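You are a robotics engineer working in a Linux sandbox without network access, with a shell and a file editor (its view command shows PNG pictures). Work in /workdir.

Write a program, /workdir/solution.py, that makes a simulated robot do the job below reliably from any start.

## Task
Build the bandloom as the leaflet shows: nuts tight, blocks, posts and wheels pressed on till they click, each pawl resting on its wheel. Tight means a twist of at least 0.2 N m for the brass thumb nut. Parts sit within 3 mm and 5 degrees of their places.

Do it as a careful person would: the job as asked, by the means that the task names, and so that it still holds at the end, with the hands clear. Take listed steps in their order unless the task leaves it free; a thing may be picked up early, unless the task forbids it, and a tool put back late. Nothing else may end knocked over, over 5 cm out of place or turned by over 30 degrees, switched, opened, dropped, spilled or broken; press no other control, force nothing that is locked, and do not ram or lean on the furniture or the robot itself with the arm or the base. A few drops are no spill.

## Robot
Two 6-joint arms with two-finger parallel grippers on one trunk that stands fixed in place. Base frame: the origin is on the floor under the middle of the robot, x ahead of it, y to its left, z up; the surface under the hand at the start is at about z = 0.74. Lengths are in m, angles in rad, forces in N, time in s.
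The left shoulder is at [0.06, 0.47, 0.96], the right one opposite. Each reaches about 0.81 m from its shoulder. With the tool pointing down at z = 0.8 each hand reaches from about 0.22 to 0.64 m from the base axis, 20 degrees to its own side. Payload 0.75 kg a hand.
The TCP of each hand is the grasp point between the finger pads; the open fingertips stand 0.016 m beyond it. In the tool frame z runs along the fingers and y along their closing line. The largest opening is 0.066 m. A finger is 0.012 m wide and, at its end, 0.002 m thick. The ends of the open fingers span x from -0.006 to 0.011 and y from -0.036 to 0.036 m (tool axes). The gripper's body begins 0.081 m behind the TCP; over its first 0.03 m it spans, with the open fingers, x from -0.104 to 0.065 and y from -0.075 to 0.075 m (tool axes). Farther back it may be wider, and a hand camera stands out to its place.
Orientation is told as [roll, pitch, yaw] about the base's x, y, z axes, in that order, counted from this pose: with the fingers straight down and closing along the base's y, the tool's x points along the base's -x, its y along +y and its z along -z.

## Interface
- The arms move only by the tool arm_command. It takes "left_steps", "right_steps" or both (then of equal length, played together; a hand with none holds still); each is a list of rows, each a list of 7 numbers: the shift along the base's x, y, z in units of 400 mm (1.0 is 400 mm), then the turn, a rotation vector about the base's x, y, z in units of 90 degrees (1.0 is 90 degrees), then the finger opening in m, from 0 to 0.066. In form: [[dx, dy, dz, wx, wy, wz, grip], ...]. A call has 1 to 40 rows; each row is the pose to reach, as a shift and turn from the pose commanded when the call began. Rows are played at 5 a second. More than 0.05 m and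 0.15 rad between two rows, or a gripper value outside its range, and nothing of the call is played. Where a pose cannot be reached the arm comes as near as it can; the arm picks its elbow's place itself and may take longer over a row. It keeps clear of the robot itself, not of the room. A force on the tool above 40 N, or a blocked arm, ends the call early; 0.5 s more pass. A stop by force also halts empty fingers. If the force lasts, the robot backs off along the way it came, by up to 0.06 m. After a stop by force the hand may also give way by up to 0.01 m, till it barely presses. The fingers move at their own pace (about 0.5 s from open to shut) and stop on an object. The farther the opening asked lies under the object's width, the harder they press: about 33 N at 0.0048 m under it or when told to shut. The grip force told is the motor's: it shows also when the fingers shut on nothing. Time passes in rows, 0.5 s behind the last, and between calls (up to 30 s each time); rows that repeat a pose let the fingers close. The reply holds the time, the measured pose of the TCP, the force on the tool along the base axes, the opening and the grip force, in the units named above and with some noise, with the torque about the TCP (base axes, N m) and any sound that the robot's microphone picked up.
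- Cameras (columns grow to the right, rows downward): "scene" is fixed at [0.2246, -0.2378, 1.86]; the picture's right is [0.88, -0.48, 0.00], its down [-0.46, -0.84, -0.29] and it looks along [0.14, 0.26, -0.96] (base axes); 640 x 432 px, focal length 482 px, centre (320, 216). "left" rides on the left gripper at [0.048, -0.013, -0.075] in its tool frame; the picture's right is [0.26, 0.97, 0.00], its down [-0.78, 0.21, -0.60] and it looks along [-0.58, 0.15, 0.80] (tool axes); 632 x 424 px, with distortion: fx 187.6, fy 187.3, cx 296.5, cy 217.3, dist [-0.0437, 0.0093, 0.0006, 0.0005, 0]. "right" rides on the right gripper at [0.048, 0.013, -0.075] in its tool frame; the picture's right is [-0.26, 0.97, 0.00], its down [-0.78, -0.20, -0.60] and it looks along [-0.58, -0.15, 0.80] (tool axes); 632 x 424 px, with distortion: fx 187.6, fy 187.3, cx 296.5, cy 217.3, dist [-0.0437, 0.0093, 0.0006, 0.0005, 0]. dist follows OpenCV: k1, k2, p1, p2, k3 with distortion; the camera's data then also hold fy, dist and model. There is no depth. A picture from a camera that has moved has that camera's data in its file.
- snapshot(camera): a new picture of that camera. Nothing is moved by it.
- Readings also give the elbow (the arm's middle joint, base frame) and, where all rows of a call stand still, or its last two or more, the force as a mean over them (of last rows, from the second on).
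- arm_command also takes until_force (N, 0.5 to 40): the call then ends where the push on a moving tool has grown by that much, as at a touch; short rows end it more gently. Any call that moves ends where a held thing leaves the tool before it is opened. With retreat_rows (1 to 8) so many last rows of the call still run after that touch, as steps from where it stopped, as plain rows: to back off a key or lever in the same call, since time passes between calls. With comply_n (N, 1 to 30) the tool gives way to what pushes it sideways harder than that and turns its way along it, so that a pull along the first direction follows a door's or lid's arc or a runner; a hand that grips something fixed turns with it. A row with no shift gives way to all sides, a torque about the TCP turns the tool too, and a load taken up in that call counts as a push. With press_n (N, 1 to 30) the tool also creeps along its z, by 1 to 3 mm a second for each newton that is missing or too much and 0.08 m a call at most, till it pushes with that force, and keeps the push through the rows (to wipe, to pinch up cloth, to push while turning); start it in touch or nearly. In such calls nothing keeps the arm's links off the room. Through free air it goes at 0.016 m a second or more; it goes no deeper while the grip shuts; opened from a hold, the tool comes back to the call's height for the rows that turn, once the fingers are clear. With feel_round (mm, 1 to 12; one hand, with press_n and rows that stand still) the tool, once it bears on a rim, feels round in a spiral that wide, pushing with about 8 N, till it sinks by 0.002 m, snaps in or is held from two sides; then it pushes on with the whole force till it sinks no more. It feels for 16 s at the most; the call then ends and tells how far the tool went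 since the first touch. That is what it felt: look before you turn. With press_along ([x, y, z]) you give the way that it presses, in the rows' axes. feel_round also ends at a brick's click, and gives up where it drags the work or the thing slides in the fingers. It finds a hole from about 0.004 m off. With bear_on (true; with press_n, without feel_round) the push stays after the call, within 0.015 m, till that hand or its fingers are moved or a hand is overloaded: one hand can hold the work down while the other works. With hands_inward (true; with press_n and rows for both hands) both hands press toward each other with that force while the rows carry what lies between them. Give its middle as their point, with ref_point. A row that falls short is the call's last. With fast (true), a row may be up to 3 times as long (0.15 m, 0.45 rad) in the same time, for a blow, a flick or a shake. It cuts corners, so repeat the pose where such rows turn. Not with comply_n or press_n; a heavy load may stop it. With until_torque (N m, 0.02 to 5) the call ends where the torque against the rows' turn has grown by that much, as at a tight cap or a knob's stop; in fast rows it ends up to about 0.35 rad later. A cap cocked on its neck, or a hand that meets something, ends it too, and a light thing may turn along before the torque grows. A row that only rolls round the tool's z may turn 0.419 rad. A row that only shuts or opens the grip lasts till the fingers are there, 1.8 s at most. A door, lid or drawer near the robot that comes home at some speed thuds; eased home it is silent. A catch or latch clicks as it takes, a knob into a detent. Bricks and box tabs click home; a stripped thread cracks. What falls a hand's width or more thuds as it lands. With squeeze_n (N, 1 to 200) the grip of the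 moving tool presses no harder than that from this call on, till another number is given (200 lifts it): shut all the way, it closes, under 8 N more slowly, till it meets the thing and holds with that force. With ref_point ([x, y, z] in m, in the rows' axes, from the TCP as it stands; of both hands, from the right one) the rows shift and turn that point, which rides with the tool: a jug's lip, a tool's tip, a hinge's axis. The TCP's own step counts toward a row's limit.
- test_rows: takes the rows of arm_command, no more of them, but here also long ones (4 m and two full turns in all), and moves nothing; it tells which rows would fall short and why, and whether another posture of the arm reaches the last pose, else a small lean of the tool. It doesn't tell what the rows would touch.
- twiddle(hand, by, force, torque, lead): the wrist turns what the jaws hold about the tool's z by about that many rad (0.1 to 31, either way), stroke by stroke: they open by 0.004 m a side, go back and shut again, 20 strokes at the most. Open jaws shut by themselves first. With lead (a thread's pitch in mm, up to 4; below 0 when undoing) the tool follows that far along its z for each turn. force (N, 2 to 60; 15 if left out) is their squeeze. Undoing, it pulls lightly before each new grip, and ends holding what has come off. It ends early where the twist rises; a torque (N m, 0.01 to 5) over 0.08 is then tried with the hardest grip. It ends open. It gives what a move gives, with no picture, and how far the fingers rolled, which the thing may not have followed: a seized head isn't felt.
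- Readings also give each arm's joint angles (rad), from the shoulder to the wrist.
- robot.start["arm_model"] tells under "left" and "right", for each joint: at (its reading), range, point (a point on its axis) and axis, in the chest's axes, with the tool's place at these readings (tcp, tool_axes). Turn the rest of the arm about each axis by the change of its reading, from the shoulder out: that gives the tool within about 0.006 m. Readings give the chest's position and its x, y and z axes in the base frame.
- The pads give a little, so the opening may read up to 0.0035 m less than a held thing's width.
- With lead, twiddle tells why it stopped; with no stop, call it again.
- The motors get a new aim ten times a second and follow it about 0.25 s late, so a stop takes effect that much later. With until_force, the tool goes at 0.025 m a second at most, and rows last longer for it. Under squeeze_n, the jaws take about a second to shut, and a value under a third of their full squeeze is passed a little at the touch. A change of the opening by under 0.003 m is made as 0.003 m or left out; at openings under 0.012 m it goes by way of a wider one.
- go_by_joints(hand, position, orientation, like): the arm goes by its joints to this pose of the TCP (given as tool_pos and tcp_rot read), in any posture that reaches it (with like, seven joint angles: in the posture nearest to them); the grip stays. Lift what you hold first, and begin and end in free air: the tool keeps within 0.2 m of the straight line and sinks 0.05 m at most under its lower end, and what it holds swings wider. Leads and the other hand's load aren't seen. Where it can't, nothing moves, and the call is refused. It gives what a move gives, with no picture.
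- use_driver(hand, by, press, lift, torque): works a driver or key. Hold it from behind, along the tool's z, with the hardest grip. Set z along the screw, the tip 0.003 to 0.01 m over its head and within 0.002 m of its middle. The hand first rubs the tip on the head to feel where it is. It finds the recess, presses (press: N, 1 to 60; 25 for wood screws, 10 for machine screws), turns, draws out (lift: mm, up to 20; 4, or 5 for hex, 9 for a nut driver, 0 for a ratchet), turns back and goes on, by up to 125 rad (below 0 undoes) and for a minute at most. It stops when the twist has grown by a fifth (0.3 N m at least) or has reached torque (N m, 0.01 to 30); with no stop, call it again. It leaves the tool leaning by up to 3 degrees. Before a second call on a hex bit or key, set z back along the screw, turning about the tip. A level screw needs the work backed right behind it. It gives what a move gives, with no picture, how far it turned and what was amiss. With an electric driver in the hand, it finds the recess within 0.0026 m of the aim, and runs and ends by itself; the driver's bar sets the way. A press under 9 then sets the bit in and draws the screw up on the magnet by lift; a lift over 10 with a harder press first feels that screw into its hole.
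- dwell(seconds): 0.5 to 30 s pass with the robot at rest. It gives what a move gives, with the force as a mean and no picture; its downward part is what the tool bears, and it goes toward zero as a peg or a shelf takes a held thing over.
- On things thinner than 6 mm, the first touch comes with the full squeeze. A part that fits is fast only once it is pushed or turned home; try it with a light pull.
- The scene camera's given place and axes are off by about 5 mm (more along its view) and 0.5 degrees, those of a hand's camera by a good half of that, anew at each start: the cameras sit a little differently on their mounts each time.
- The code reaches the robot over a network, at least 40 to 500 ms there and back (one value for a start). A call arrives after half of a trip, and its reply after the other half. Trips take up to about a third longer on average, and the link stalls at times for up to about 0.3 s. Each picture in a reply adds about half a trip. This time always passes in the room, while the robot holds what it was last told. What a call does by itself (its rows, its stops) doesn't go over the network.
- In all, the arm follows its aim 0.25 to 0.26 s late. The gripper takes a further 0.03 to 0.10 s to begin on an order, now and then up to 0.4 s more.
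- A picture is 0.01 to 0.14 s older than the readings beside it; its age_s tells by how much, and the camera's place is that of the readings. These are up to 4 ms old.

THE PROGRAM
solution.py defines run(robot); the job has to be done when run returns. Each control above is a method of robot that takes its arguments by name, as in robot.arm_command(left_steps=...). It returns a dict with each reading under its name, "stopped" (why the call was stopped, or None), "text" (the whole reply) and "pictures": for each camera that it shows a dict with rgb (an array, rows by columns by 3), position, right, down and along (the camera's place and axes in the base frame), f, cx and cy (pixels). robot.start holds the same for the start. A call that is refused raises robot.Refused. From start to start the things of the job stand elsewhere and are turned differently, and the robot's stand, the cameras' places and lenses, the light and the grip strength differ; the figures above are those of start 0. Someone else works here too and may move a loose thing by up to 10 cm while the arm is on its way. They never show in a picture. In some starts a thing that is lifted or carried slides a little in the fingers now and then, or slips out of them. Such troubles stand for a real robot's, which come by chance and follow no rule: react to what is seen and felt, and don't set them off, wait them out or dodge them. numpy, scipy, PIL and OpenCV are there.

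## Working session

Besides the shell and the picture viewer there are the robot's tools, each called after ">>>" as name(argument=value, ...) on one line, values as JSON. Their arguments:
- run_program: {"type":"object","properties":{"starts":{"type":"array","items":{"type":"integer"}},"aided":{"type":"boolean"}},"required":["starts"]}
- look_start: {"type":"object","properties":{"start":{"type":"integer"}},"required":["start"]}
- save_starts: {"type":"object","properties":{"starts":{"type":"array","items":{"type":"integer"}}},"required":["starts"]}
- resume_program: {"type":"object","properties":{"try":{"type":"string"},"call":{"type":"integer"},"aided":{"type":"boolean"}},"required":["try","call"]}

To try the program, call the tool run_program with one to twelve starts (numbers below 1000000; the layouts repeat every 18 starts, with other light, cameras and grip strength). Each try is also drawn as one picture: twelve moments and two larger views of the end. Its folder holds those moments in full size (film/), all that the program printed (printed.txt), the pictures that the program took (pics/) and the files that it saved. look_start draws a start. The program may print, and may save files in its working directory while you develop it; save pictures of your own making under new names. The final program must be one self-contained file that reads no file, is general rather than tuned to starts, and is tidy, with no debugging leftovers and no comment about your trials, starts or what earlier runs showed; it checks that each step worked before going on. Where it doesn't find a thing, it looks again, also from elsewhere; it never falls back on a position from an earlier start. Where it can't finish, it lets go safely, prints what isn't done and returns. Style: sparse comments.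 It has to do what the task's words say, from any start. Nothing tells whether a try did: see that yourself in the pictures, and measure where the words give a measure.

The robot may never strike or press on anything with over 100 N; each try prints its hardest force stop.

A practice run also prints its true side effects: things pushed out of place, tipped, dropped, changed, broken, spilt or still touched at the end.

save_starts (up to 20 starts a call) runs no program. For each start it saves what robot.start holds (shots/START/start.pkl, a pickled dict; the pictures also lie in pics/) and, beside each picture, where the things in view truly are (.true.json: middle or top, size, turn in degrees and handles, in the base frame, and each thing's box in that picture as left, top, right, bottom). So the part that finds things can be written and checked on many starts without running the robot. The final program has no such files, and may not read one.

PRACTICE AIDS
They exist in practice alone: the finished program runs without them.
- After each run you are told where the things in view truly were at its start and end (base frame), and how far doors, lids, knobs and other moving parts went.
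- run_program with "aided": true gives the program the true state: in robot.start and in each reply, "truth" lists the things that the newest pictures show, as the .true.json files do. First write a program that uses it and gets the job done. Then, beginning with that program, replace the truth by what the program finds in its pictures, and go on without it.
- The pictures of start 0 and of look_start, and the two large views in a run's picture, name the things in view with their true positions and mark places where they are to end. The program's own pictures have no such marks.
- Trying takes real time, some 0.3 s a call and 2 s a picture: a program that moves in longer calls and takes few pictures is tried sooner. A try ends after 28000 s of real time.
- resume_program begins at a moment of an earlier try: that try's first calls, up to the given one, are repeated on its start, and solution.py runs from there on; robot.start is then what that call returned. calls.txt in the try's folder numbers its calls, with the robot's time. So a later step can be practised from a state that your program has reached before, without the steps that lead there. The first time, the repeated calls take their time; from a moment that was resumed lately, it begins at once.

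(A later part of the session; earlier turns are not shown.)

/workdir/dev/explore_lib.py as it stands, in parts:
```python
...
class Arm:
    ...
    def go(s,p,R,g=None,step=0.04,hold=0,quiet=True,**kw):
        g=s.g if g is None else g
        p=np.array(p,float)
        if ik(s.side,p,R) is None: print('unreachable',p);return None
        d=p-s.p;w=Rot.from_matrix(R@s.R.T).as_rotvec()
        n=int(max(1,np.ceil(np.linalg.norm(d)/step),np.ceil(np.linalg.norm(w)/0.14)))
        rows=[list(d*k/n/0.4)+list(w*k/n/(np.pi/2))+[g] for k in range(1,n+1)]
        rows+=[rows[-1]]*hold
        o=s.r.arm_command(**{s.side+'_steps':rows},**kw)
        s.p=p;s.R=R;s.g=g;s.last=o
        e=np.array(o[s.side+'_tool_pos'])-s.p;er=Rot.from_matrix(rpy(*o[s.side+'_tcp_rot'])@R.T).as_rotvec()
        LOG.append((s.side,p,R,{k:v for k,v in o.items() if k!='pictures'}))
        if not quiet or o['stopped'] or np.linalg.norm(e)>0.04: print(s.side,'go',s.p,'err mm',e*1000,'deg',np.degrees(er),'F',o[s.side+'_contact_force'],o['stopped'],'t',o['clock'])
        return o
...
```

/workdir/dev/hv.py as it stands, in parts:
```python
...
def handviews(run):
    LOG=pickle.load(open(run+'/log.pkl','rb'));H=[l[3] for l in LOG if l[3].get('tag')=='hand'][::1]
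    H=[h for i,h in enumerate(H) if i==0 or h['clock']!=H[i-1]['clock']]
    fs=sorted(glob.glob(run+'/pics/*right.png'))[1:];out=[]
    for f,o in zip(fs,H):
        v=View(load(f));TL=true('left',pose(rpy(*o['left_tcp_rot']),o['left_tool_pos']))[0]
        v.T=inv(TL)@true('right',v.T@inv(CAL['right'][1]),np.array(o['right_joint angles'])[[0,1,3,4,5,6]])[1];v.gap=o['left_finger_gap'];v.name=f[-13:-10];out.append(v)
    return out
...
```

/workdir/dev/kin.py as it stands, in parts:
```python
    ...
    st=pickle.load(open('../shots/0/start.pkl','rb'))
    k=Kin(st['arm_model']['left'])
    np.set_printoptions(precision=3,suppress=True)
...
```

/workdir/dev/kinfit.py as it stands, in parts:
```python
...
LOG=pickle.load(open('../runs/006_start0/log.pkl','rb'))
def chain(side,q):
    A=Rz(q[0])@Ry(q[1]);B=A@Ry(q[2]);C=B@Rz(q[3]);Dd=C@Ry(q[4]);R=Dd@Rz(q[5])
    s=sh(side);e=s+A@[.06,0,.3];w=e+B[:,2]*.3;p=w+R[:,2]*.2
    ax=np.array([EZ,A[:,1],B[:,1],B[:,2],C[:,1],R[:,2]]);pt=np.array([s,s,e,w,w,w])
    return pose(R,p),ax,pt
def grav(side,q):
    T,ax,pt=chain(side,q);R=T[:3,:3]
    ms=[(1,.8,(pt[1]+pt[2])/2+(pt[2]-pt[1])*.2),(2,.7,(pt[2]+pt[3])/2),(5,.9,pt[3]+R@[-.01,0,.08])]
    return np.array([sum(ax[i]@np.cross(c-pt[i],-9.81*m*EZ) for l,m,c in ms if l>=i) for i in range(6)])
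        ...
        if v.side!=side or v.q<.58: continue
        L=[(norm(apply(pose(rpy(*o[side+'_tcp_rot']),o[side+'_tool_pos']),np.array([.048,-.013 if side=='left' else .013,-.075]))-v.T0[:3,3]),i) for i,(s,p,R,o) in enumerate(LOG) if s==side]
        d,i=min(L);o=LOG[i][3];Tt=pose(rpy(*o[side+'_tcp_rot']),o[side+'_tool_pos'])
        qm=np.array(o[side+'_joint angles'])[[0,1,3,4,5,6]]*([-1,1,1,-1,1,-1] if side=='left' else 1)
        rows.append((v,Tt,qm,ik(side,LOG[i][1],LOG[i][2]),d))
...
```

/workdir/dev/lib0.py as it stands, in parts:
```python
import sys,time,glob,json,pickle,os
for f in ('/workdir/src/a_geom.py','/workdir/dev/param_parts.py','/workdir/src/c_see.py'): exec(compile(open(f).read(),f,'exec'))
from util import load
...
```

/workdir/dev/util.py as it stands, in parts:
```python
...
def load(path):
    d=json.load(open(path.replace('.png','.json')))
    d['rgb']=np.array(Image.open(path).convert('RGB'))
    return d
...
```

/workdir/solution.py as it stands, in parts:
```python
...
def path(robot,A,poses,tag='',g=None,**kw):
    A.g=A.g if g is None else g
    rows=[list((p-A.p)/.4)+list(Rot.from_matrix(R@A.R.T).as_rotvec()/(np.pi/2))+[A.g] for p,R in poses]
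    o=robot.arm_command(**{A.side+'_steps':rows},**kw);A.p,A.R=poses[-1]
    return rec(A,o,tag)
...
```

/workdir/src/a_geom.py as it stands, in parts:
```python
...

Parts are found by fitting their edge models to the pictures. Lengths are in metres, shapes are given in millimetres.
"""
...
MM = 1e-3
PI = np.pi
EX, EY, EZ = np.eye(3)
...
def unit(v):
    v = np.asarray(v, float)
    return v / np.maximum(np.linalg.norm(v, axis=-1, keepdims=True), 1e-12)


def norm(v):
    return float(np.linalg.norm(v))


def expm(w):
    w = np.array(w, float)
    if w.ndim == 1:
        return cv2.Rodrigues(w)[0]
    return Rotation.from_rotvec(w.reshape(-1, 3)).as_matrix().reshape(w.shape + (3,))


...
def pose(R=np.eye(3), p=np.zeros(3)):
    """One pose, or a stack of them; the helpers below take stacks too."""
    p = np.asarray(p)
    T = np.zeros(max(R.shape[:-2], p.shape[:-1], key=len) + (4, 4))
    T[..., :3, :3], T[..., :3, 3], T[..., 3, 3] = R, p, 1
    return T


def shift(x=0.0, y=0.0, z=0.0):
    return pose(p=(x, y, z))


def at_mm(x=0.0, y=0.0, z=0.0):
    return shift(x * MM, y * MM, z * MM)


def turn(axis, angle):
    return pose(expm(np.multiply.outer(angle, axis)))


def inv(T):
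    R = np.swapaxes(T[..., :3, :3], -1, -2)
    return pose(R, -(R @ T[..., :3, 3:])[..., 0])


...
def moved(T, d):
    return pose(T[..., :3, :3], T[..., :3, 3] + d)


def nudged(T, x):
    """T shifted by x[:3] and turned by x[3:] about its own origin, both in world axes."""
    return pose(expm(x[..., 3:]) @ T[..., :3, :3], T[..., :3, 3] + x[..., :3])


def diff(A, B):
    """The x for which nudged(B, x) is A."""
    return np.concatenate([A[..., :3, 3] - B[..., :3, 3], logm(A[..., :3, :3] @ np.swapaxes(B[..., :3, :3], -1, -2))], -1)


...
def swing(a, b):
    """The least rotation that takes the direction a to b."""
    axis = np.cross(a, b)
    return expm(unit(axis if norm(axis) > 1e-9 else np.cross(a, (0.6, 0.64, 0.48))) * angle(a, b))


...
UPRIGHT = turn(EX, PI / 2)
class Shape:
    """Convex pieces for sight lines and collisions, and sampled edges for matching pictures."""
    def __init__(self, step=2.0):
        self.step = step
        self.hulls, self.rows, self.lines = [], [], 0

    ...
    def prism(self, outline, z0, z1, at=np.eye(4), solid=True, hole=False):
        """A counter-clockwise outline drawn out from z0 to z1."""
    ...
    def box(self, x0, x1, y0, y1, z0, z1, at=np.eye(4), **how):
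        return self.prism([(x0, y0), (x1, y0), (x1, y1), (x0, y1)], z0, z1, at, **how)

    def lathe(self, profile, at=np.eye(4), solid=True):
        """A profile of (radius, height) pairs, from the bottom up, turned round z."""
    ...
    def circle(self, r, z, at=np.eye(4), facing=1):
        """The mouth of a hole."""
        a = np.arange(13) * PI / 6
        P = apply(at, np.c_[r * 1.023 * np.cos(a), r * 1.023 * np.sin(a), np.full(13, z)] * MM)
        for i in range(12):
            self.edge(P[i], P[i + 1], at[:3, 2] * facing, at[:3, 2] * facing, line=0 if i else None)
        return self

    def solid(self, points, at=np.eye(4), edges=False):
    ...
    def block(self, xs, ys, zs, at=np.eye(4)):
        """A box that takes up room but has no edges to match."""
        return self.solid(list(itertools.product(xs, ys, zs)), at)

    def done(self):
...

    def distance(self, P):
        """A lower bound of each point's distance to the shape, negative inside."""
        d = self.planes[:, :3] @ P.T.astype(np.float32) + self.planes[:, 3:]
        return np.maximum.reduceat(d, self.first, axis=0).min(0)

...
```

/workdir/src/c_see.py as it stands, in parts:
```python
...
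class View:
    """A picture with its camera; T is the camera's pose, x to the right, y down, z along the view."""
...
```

```bash
cd /workdir && cat > src/b_parts.py <<'E'


# ---------------------------------------------------------------- the kit

TABLE, MAT = 0.740, 0.749
MID = -20.8


def mirrored(half):
    return half + [(-x, z) for x, z in reversed(half)]


def pin(shape, r, z0, z1, at):
    return shape.lathe([(r, z0), (r, z1 - 1), (r - 1, z1)], at)


def base_shape():
    s = Shape(3).box(-152, 152, -115.5, 115.5, -13.3, 0)
    for x, y, r, h in PINS:
        pin(s, r, 0, h, at_mm(x, y))
    return s


def side_shape(eared):
    rise = [(92.9, 74.8), (90.9, 88.7), (73.8, 88.7)] if eared else [(79.8, 74.8)]
    half = [(148, 0), (148, 62.8), (138, 74.8), (121.5, 74.8), (121.5, 44.9), (108.5, 44.9), (108.5, 74.8)] + rise + [
        (69.9, 49.8), (61.4, 49.8), (61.4, 39.9), (48.6, 39.9), (48.6, 49.8), (10.4, 49.8), (10.4, 36.9)]
    s = Shape().prism(mirrored(half), -6.7, 6.7, UPRIGHT).box(-85, 85, 6.7, 57, 0, 9.6)
    for x, y in ((-70, 27), (70, 27), (0, 42)):
        s.circle(3.45, 9.6, at_mm(x, y))
    for x in (-82, 82) if eared else ():
        pin(s, 2.9, 6.7, 25, at_mm(x, 0, 79.5) @ UPRIGHT)
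    return s


def pawl_shape():
    eye = [(8.6 * np.cos(a), 8.6 * np.sin(a)) for a in np.linspace(0.565, 2 * PI - 0.694, 16)]
    tooth, tip = [(30, -5.5), (31, -8.4), (34.3, -8.4), (35, -5.5)], [(41.7, -5.5), (41.7, -0.1), (29.4, 1.5)]
    s = Shape(1.5).prism(eye + tooth + tip, -6, 6, solid=False).circle(3.2, 6).circle(3.2, -6, facing=-1)
    for outline in (eye, tooth, [eye[0], eye[-1]] + tip):
        s.solid([(x, y, z) for x, y in outline for z in (-6, 6)])
    return s


def wheel_shape():
    s = Shape(1.5).lathe([(15.4, 7.9), (15.4, 24.9), (11.9, 28)]).circle(6.2, 0, facing=-1)
    return s.lathe([(21.5, 0), (21.5, 7.9)])


def bored(profile):
    return Shape(1.5).lathe(profile).circle(3.4, profile[-1][1]).circle(3.4, profile[0][1], facing=-1)


def socket_shape(x, y, h):
    return Shape(1.5).box(-x, x, -y, y, 0, h).box(5.7 - x, x - 5.7, 5.7 - y, y - 5.7, 0, h, hole=True)


def holder_shape(xs, half_length, inner, outer, h):
    s = Shape(1.5)
    for x in xs:
        s.box(x - half_length, x + half_length, inner, outer, 0, h).box(x - half_length, x + half_length, -outer, -inner, 0, h)
    return s


PINS = ([(x, MID + y, 2.6, 8.3) for x in (-70, 70) for y in (-55, 55)] + [(0, MID + y, 2.8, 20.8) for y in (-40, 40)]
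        + [(70, 95.6, 2.8, 46)])
HALF_TURN = turn(EZ, np.array([0, PI]))
ROUND = turn(EZ, np.arange(24) * PI / 12)


class Kind:
    """A sort of part: its shape, the turns that leave it the same, how it can lie, and where it can be pinched.

    ups are its own directions that point up at rest, the first `stands` of them firmly.
    A pinch is a point, the closing line and the width.
    """

    def __init__(self, name, shape, count=0, same=ROUND[:1], ups=(EZ,), stands=1, pinches=(), mass=0.01, centre=None):
        self.name, self.shape, self.count, self.same, self.mass = name, shape.done(), count, same, mass
        self.ups, self.stands = unit(ups), stands
        self.pinches = [(np.array(p) * MM, axis, w * MM) for p, axis, w in pinches]
        self.centre = self.shape.middle if centre is None else np.array(centre) * MM
        self.round = len(same) >= len(ROUND)

    def resting(self, up, yaw, xy, level):
        """Poses with the centre over xy and the lowest point on the level."""
        R = expm(np.multiply.outer(yaw, EZ)) @ swing(up, EZ)
        z = level - (self.shape.corners @ up).min() + self.centre @ up
        return pose(R, np.concatenate([xy, np.broadcast_to(z, np.shape(xy)[:-1])[..., None]], -1) - R @ self.centre)

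    def nearest(self, T, other):
        """The same placing as T, turned by a symmetry so that it is most like the other pose."""
        options = T @ self.same
        T = options[np.argmax((options[:, :3, :3] * other[:3, :3]).sum((1, 2)))]
        return pose(swing(other[:3, 2], T[:3, 2]) @ other[:3, :3], T[:3, 3]) if self.round else T


SIDE_PINCHES = ([((x, 0, z), EY, 13.4) for x, z in ((0, 26), (-26, 36), (26, 36))] + [((x, 44, 4.8), EZ, 9.6) for x in (-22, 22)]
                + [((x, 0, 24.9), EZ, 49.8) for x in (-26, 26)])
SIDE_UPS = [EZ, EY, (0, -0.78, -0.62)]
BASE = Kind('base', base_shape(), 1, mass=0.55, centre=(0, 0, -6.6))
PLAIN = Kind('plain side', side_shape(False), 1, ups=SIDE_UPS, pinches=SIDE_PINCHES, mass=0.2, centre=(0, 8, 25))
EARED = Kind('eared side', side_shape(True), 1, ups=SIDE_UPS, pinches=SIDE_PINCHES, mass=0.2, centre=(0, 8, 26))
BRACE = Kind('brace', Shape().prism(mirrored([(74.1, 0), (74.1, 9.8), (89.8, 9.8), (89.8, 0), (99, 0), (99, 21.9)]), -5.7, 5.7, UPRIGHT),
             2, HALF_TURN, [EZ, EY, -EZ], 2, mass=0.03,
             pinches=[((x, 0, 11), axis, w) for x in (-26, 0, 26) for axis, w in ((EY, 11.4), (EZ, 21.9))])
BEAM = Kind('beam', Shape().lathe([(5, -93.4), (6, -92.4), (6, -72.9), (13.2, -72.9), (14.2, -71.9), (14.2, 71.9), (13.2, 72.9), (6, 72.9),
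                                   (6, 90), (8.9, 90), (8.9, 92.5), (5.9, 92.5), (5.9, 106.1), (4.9, 107.1)]),
            2, ROUND, [EX], 0, [((0, 0, z), EY, 28.4) for z in (-22, 4, 30)], 0.07, (0, 0, 4))
BLOCK = Kind('block', Shape(1.5).box(-13.7, 13.7, -6.7, 6.7, 0, 14.5).box(-5.9, 5.9, -6.8, 6.8, -17.3, 0),
             4, HALF_TURN, [EY, -EZ, EZ, (0.91, 0, 0.41), EX], 2, centre=(0, 0, 1.8),
             pinches=[((0, 0, 7.2), EX, 27.4), ((0, 0, 7.2), EY, 13.4), ((0, 0, -9), EX, 11.8), ((0, 0, -9), EY, 13.6)])
POST = Kind('post', Shape(1.5).prism(mirrored([(15.9, 0), (11.9, 63.4), (4.9, 63.4), (4.9, 49.4)]), -7.9, 7.9, UPRIGHT)
            .box(-9.8, 9.8, -6.7, 6.7, -11.7, 0), 2, HALF_TURN, [EY, (1, 0, 0.063), EZ, -EZ], 2, mass=0.02, centre=(0, 0, 23),
            pinches=[((0, 0, z), axis, w) for z in (10, 25, 41) for axis, w in ((EX, 31.8 - 0.126 * z), (EY, 15.8))])
PAWL = Kind('pawl', pawl_shape(), 2, ups=[EZ, -EZ, EY, (-0.2, -1, 0)], stands=2, centre=(11, -1, 0),
            pinches=[((19, -1.4, 0), unit((0.07, 1, 0)), 8.4), ((0, 0, 0), EY, 17.2), ((2, 0, 0), EZ, 12), ((26, -1.8, 0), EZ, 12)])
WHEEL = Kind('wheel', wheel_shape(), 2, ROUND, [EZ, -EZ, (0.94, 0, -0.33)], 2, mass=0.03, centre=(0, 0, 11),
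             pinches=[((0, 0, 18), EY, 30.8), ((0, 0, 4), EY, 46), ((4, 0, 14), EZ, 28)])
NUT = Kind('nut', bored([(7.7, -7), (7.7, -2.4), (13, -2.4), (13, 7)]), 2, ROUND, [EZ, -EZ, EX], 2, mass=0.04, centre=(0, 0, 1),
           pinches=[((0, 0, 2.3), EY, 26.4), ((3, 0, 0), EZ, 14)])
BOBBIN = Kind('bobbin', bored([(16, -27.5), (16, -22.3), (13.7, -22.3), (13.7, 22.3), (16, 22.3), (16, 27.5)]),
              1, np.r_[ROUND, turn(EX, PI) @ ROUND], [EZ, EX], mass=0.02,
              pinches=[((0, 0, 0), EY, 27.4), ((0, 0, 10), EY, 27.4), ((0, 0, 24), EY, 32), ((2, 0, 0), EZ, 55)])
HEDDLE = Kind('heddle', Shape().box(-100, 100, -3.6, 3.6, 0, 15.9).box(-60.7, 60.7, -3.6, 3.6, -66.2, -54.7)
              .block((-57, 57), (-2, 2), (-54.7, 0)), 1, HALF_TURN, [EY], 0, mass=0.04, centre=(0, 0, -18),
              pinches=[((x, 0, 8), EY, 7.2) for x in (-28, 0, 28)] + [((x, 0, 8), EZ, 15.9) for x in (-72, 72)])
KINDS = [BASE, PLAIN, EARED, HEDDLE, BEAM, BRACE, POST, WHEEL, BOBBIN, BLOCK, NUT, PAWL]

SHEET = Kind('mat', Shape(6).box(-171, 171, -431, 431, -9, 0))
SOCKET, WIDE_SOCKET = Kind('socket', socket_shape(13, 13.6, 17.7)), Kind('socket', socket_shape(16.8, 12.9, 12.8))
CRADLE, STAND = Kind('cradle', holder_shape((-50, 50), 5, 15, 21, 22)), Kind('stand', holder_shape((-45, 45), 5, 4.5, 12, 20))
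FITTINGS = ([(SOCKET, at_mm(-72.5, -191.7 - 60 * i)) for i in range(4)] + [(WIDE_SOCKET, at_mm(x, -408)) for x in (58.9, 133.7)]
            + [(CRADLE, at_mm(71, y)) for y in (-193.7, -255.7)] + [(STAND, at_mm(60.7, 205.7))])


# ---------------------------------------------------------------- the hand

def finger_shape(sign):
    """One finger in the tool's frame, with its pad at y = 0."""
    blade = [(x, y, 16) for x in (7.2, -2.6) for y in (0, 1.8)] + [(x, y, z) for x, z in ((19.1, -37.9), (-17.7, -33.5)) for y in (4, 23.5)]
    bulge = [(17.4 + 9.4 * np.cos(a), y, -49.5 + 9.4 * np.sin(a)) for a in np.linspace(-1.3, 1.2, 8) for y in (6.5 - 1.9 * np.sin(a), 25.6)]
    bulge += [(-19.2, 6.5, -53.4), (-19.2, 25.6, -53.4), (-27, 7.7, -58), (-27, 25.6, -58)] + blade[-2:]
    s = Shape(1.5)
    for points in (blade, bulge, list(itertools.product((-19.6, 18.4), (7.7, 22.4), (-58, -72)))):
        s.solid(np.array(points) * (1, sign, 1), edges=True)
    return s.done()


FINGERS = [finger_shape(1), finger_shape(-1)]
PALM = (Shape().block((-25, 28), (-75, 75), (-100, -70)).block((28, 67), (-25, 25), (-100, -70))
        .block((-118, -25), (-24, 24), (-142, -88)).block((-30, 30), (-32, 32), (-225, -100)).done())
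FOREARM = Shape().block((-36, 36), (-40, 40), (-30, 320)).done()
UPPER_ARM = Shape().block((-40, 90), (-55, 55), (0, 335)).done()
PAD = np.array([2.3, 0, 0]) * MM
WIDEST = 0.066


def hand_solids(T, gap):
    return [(PALM, T), (FINGERS[0], T @ shift(y=gap / 2)), (FINGERS[1], T @ shift(y=-gap / 2))]
E
python - <<'E'
import re
s=open('/workdir/src/a_geom.py').read()
s=s.replace('''    def distance(self, P):''','''    def skin(self, spacing):
        """Points all over the surface."""
        if spacing not in self.skins:
            corners, points = np.concatenate(self.hulls), []
            for h in self.hulls:
                for a, b, c in h[ConvexHull(h).simplices]:
                    n = int(1.5 * max(norm(a - b), norm(b - c), norm(a - c)) / spacing) + 1
                    i, j = np.triu_indices(n + 1)
                    points.append(a + np.outer(i, b - a) / n + np.outer(n - j, c - a) / n)
            P = np.concatenate([corners] + points)
            P = P[self.distance(P) > -1e-4]
            P = P[np.unique(np.floor(P / spacing + 0.37), axis=0, return_index=True)[1]]
            self.skins[spacing] = np.unique(np.r_[self.corners, P], axis=0)
        return self.skins[spacing]

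    def distance(self, P):''')
s=s.replace("self.hulls, self.rows, self.lines = [], [], 0","self.hulls, self.rows, self.lines, self.skins = [], [], 0, {}")
open('/workdir/src/a_geom.py','w').write(s)
E
cat > src/d_arm.py <<'E'


# ---------------------------------------------------------------- arms

LOW = np.array([-2.2, -1.7, 0.55, -2.3, 0.25, -3.0])
HIGH = np.array([2.2, 1.15, 2.8, 2.3, 2.1, 3.0])
SOFTNESS = np.array([2.7, 2.65, 2.75, 7.0, 7.5, 20.0]) * 1e-3
DOWN = np.diag([-1.0, 1.0, -1.0])
ELBOW, FORE, HAND = np.array([0.06, 0, 0.3]), 0.3, 0.2

# What is calibrated: joint offsets, the arm's foot, the camera's mount, and flex under weight.
SPREAD = np.r_[[0.035] * 6, [0.003] * 3, [0.006] * 3, [0.003] * 3, [0.007] * 3, 0, 0.001, 0.001, 0.003, 0.003, 0] + 1e-7


def links(q):
    """Poses of the upper arm, the forearm, the wrist and the tool, seen from the shoulder."""
    upper = turn(EZ, q[..., 0]) @ turn(EY, q[..., 1])
    fore = upper @ pose(p=ELBOW) @ turn(EY, q[..., 2])
    wrist = fore @ shift(z=FORE) @ turn(EZ, q[..., 3])
    return upper, fore, wrist, wrist @ turn(EY, q[..., 4]) @ turn(EZ, q[..., 5]) @ shift(z=HAND)


def jacobian(q):
    upper, fore, wrist, tool = (T[..., :3, :] for T in links(q))
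    axes = np.stack([upper[..., 1] * 0 + EZ, upper[..., 1], fore[..., 1], fore[..., 2], wrist[..., 1], tool[..., 2]], -2)
    points = np.stack([T[..., 3] for T in (upper, upper, fore, wrist, wrist, wrist)], -2)
    return np.swapaxes(np.concatenate([np.cross(axes, tool[..., None, :, 3] - points), axes], -1), -1, -2)


def weight_torques(q, load=0.0):
    a, b = q[..., 1], q[..., 1] + q[..., 2]
    c4, s4, c5, s5 = np.cos(q[..., 3]), np.sin(q[..., 3]), np.cos(q[..., 4]), np.sin(q[..., 4])
    hand = 0.7 + 2 * load
    elbow = (3.7 + 3 * load) * np.sin(b) + hand * (np.sin(b) * c5 + np.cos(b) * s5 * c4)
    shoulder = elbow + (21.2 + 10 * load) * (0.06 * np.cos(a) + 0.3 * np.sin(a))
    return np.stack([0 * a, shoulder, elbow, -hand * np.sin(b) * s5 * s4, hand * (np.sin(b) * c5 * c4 + np.cos(b) * s5), 0 * a], -1)


def joints_for(T):
    """The joint angles for tool poses seen from the shoulder; out of reach, the elbow is straight."""
    w = T[..., :3, 3] - HAND * T[..., :3, 2]
    upper, lean = norm(ELBOW), np.arctan2(ELBOW[0], ELBOW[2])
    bend = np.arccos(np.clip(((w * w).sum(-1) - upper ** 2 - FORE ** 2) / (2 * upper * FORE), -1, 1))
    q1 = np.arctan2(w[..., 1], w[..., 0])
    q2 = np.arctan2(np.hypot(w[..., 0], w[..., 1]), w[..., 2]) - np.arctan2(FORE * np.sin(bend), upper + FORE * np.cos(bend)) - lean
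    c1, s1, c, s = (f(a)[..., None] for a in (q1, q2 + bend + lean) for f in (np.cos, np.sin))
    out = c1 * T[..., 0, :3] + s1 * T[..., 1, :3]
    x, y, z = c * out - s * T[..., 2, :3], c1 * T[..., 1, :3] - s1 * T[..., 0, :3], s * out + c * T[..., 2, :3]
    return np.stack([q1, q2, bend + lean, np.arctan2(y[..., 2], x[..., 2]), np.arccos(np.clip(z[..., 2], -1, 1)),
                     np.arctan2(z[..., 1], -z[..., 0])], -1)


def slack(q):
    """How far the joints are from their nearest limit."""
    return np.minimum(q - LOW, HIGH - q).min(-1)


class Arm:
    """One arm. q holds its joint readings, aim the joint angles that it is told to keep."""

    def __init__(self, robot, side):
        self.robot, self.side, self.sign = robot, side, 1 if side == 'left' else -1
        model = robot.start['arm_model'][side]
        self.shoulder = np.array(robot.start['chest position']) + model['point'][1]
        self.errors = np.zeros(len(SPREAD))
        self.load, self.grip, self.held, self.sounds = 0.0, WIDEST, None, ''
        self.edges = np.zeros((2, 6))
        self.read(robot.start)
        self.mount = inv(links(self.q)[3]) @ moved(View(robot.start['pictures'][side]).T, -self.shoulder)
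        self.aim = self.q + self.lead(self.q, 0)

    def read(self, reply):
        key = self.side + '_'
        q = np.delete(reply[key + 'joint angles'], 2) * (1 if self.sign < 0 else np.array([-1, 1, 1, -1, 1, -1]))
        told = pose(Rotation.from_euler('xyz', reply[key + 'tcp_rot']).as_matrix() @ DOWN, reply[key + 'tool_pos'] - self.shoulder)
        weights = np.r_[[8.0] * 3, [1.0] * 3]
        A, b = np.r_[jacobian(q) * weights[:, None], np.eye(6)], np.r_[diff(told, links(q)[3]) * weights, np.zeros(6)]
        self.q = q + np.linalg.lstsq(A, b, rcond=None)[0]
        self.gap, self.squeeze = reply[key + 'finger_gap'], reply[key + 'grasp_force']
        self.force = np.array(reply[key + 'contact_force'])
        self.stopped, self.text = reply['stopped'], reply['text']

    def foot(self, errors):
        return pose(expm(errors[9:12]), self.shoulder + errors[6:9])

    def frames(self, q, errors=None):
        e = self.errors if errors is None else errors
        return [self.foot(e) @ T for T in links(q + e[:6] + e[18:] * weight_torques(q, self.load))]

    def tool(self, q=None):
        return self.frames(self.q if q is None else q)[3]

    def eye(self, errors=None):
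        """The camera's pose in the tool's frame."""
        return nudged(self.mount, (self.errors if errors is None else errors)[12:18])

    def camera(self, q, errors=None):
        return self.frames(q, errors)[3] @ self.eye(errors)

    def joints(self, T):
        q = joints_for(inv(self.foot(self.errors)) @ T) - self.errors[:6]
        return q - self.errors[18:] * weight_torques(q, self.load)

    def lead(self, q, way):
        """How far the aim has to lie from q against weight, and against friction when the joints move that way."""
        torque = weight_torques(q, self.load)
        friction = (np.array([5.2, 2.0, 7.3, 2.6, 1.4, 3.8]) + np.array([0, 1.35, 0, 0, 0, 0]) * abs(torque)) * 1e-3
        return -SOFTNESS * torque + way * friction + (self.edges[0] * (1 - way) + self.edges[1] * (1 + way)) / 2

    def play(self, aims, grip=None, **how):
        """Sends the arm along the aims, one row each."""
        self.grip = self.grip if grip is None else float(np.clip(grip, 0, WIDEST))
        for i in range(0, len(aims), 40):
            part = np.array(aims[i:i + 40])
            rows = diff(links(part)[3], links(self.aim)[3]) / np.r_[[0.4] * 3, [PI / 2] * 3]
            reply = self.robot.arm_command(**{self.side + '_steps': np.c_[rows, np.full(len(rows), self.grip)].tolist()}, **how)
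            self.read(reply)
            self.aim = part[-1]
            log('play', self.side, self.aim, self.q, reply)  #dbg
            if self.stopped:
                self.aim = self.q + self.lead(self.q, 0)
                return False
        return True

    def glide(self, path, speed=0.04, rest=True, push=np.zeros(3), **how):
        """Follows joint waypoints, at most `speed` a row, and stops with friction made good; push is a force to end with."""
        q, aims, way = self.q, [], np.zeros(6)
        for goal in path:
            probe = links(q + np.linspace(0, 1, 9)[:, None] * (goal - q))[3]
            step = diff(probe[1:], probe[:-1]) * 8
            n = max(np.linalg.norm(step[:, :3], axis=1).max() / speed, np.linalg.norm(step[:, 3:], axis=1).max() / min(0.12, 8 * speed))
            way = np.clip((goal - q) / 0.0006, -1, 1)
            qs = q + np.linspace(0, 1, int(n) + 2)[1:, None] * (goal - q)
            aims += list(qs + self.lead(qs, way))
            q = goal
        torque = jacobian(q)[:3].T @ push
        if push.any():
            way = np.clip(torque * SOFTNESS / 0.003, -1, 1)
            firm = q + self.lead(q, way) + SOFTNESS * torque
            aims += list(np.linspace(aims[-1], firm, int(norm(push) / 4) + 2)[1:])
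        aims += [aims[-1]] * 2
        if rest:
            aims += list(np.linspace(aims[-1], q + self.lead(q, 0), int(norm(push) / 15) + 2)[1:])
        self.way = way
        return self.play(aims, **how)

    def settle(self, goal, tolerance=0.0004, tries=5):
        """Creeps to joint angles in free air, learning the joints' friction on the way."""
        for _ in range(tries):
            miss = diff(links(goal)[3], links(self.q)[3])
            if norm(miss[:3]) < tolerance and norm(miss[3:]) < 12 * tolerance:
                return True
            self.glide([goal], 0.004)
            self.learn(goal)
        return False

    def learn(self, goal):
        short = np.clip(goal - self.q, -0.01, 0.01)
        self.edges += 0.4 * short * np.clip([0.2 - self.way, 0.2 + self.way], 0.2, 1) * abs(self.way)

    def set_grip(self, gap, **how):
        return self.play([self.aim] * 3, gap, **how)

    def snapshot(self):
        view = View(self.robot.snapshot(camera=self.side)['pictures'][self.side])
        view.arm, view.gap = self, self.gap
        view.q = self.q = joints_for(moved(view.T, -self.shoulder) @ inv(self.mount))
        view.T = self.camera(view.q)
        return view
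E
cat > build.py <<'E'
import glob,sys,os,re
src=''.join(open(f).read() for f in sorted(glob.glob('/workdir/src/[a-z]_*.py')))
os.makedirs('/workdir/build',exist_ok=True)
open('/workdir/build/loom.py','w').write(src+open('/workdir/dev/debug.py').read())
final=''.join(l for l in src.splitlines(True) if not l.rstrip().endswith('#dbg'))
open('/workdir/build/final.py','w').write(final)
if len(sys.argv)>1:
    if sys.argv[1]=='final': open('/workdir/solution.py','w').write(final)
    else: open('/workdir/solution.py','w').write(src+open('/workdir/dev/debug.py').read()+open(sys.argv[1]).read())
E
cat > dev/debug.py <<'E'


import pickle, time, os, sys
np.set_printoptions(precision=4, suppress=True, linewidth=200)
LOG = []
def log(tag, *a):
    LOG.append((tag,) + tuple({k: v for k, v in x.items() if k != 'pictures'} if isinstance(x, dict) else x.copy() if isinstance(x, np.ndarray) else x for x in a))
def savelog():
    pickle.dump(LOG, open('log.pkl', 'wb'))
E
python build.py && cd build && python - <<'E'
import time;t=time.time()
from loom import *
print(time.time()-t)
import sys;sys.path.insert(0,'../dev')
from explore_lib import Rz,Ry,sh
src=open('../dev/kinfit.py').read();exec(src[src.index('def chain'):src.index('data={}')])
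rng=np.random.default_rng(0)
q=rng.uniform(LOW,HIGH,(1000,6));T=links(q)[3];print(np.median(abs(joints_for(T)-q)))
for i in range(4): print(grav('left',q[i]),weight_torques(q[i]))
J=jacobian(q[0]);print(abs(J-np.array([diff(links(q[0]+1e-6*e)[3],links(q[0])[3])*1e6 for e in np.eye(6)]).T).max())
t=time.time();print([len(s.skin(sp)) for s,sp in((FINGERS[0],.004),(PALM,.012),(BLOCK.shape,.004),(EARED.shape,.008))],time.time()-t)
for k in KINDS: print(k.name,len(k.shape.P),len(k.shape.planes),len(k.shape.corners),k.resting(k.ups[0],0.,np.zeros(2),0.)[:3,3])
class R: pass
r=R();r.start=pickle.load(open('../shots/3/start.pkl','rb'))
for s in('left','right'):
    a=Arm(r,s);print(a.q,a.mount,a.shoulder)
E
```

```text
0.5149929523468018
2.220446049250313e-16
[ 0.     -5.7716 -1.4305 -0.1448  0.6193  0.0339] [-0.     -5.7618 -1.4186 -0.1557  0.6375 -0.    ]
[ 0.      6.5878  3.0543 -0.5096 -0.296  -0.0596] [ 0.      6.6752  3.14   -0.5222 -0.3319  0.    ]
[ 0.     -4.39    2.0058  0.3893  0.5803 -0.0301] [-0.     -4.41    1.989   0.3721  0.5523 -0.    ]
[ 0.     -1.6312  0.2719  0.0803  0.6926  0.0609] [-0.     -1.5691  0.3349  0.0814  0.6918 -0.    ]
2.2269575378208728e-07
[656, 601, 186, 1172] 0.09969449043273926
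base 1768 146 19 [0.     0.     0.0133]
plain side 1642 86 16 [ 0.    -0.008  0.   ]
eared side 2154 138 34 [ 0.    -0.008  0.   ]
heddle 732 18 12 [ 0.     -0.018   0.0036]
beam 4680 126 72 [0.004  0.     0.0142]
brace 554 24 8 [ 0. -0.  0.]
post 488 24 12 [0.     0.023  0.0079]
wheel 1144 42 48 [0. 0. 0.]
bobbin 1864 42 24 [0.     0.     0.0275]
block 264 12 16 [0.     0.0018 0.0068]
nut 544 28 36 [0.    0.    0.007]
pawl 374 30 28 [-0.011  0.001  0.006]
[-0.7481  0.2956  1.4257 -0.0002  1.4442 -0.7455] [[ 0.2566 -0.7753 -0.5771  0.0477]
 [ 0.9665  0.2056  0.1536 -0.0121]
 [-0.0005 -0.5972  0.8021 -0.0749]
 [ 0.      0.      0.      1.    ]] [0.0601 0.4698 0.9601]
[0.7405 0.2589 1.4631 0.0017 1.4422 0.7351] [[-0.2555 -0.7756 -0.5772  0.0489]
 [ 0.9668 -0.2057 -0.1516  0.0133]
 [-0.0012 -0.5968  0.8024 -0.074 ]
 [ 0.      0.      0.      1.    ]] [ 0.0601 -0.4702  0.9601]
```

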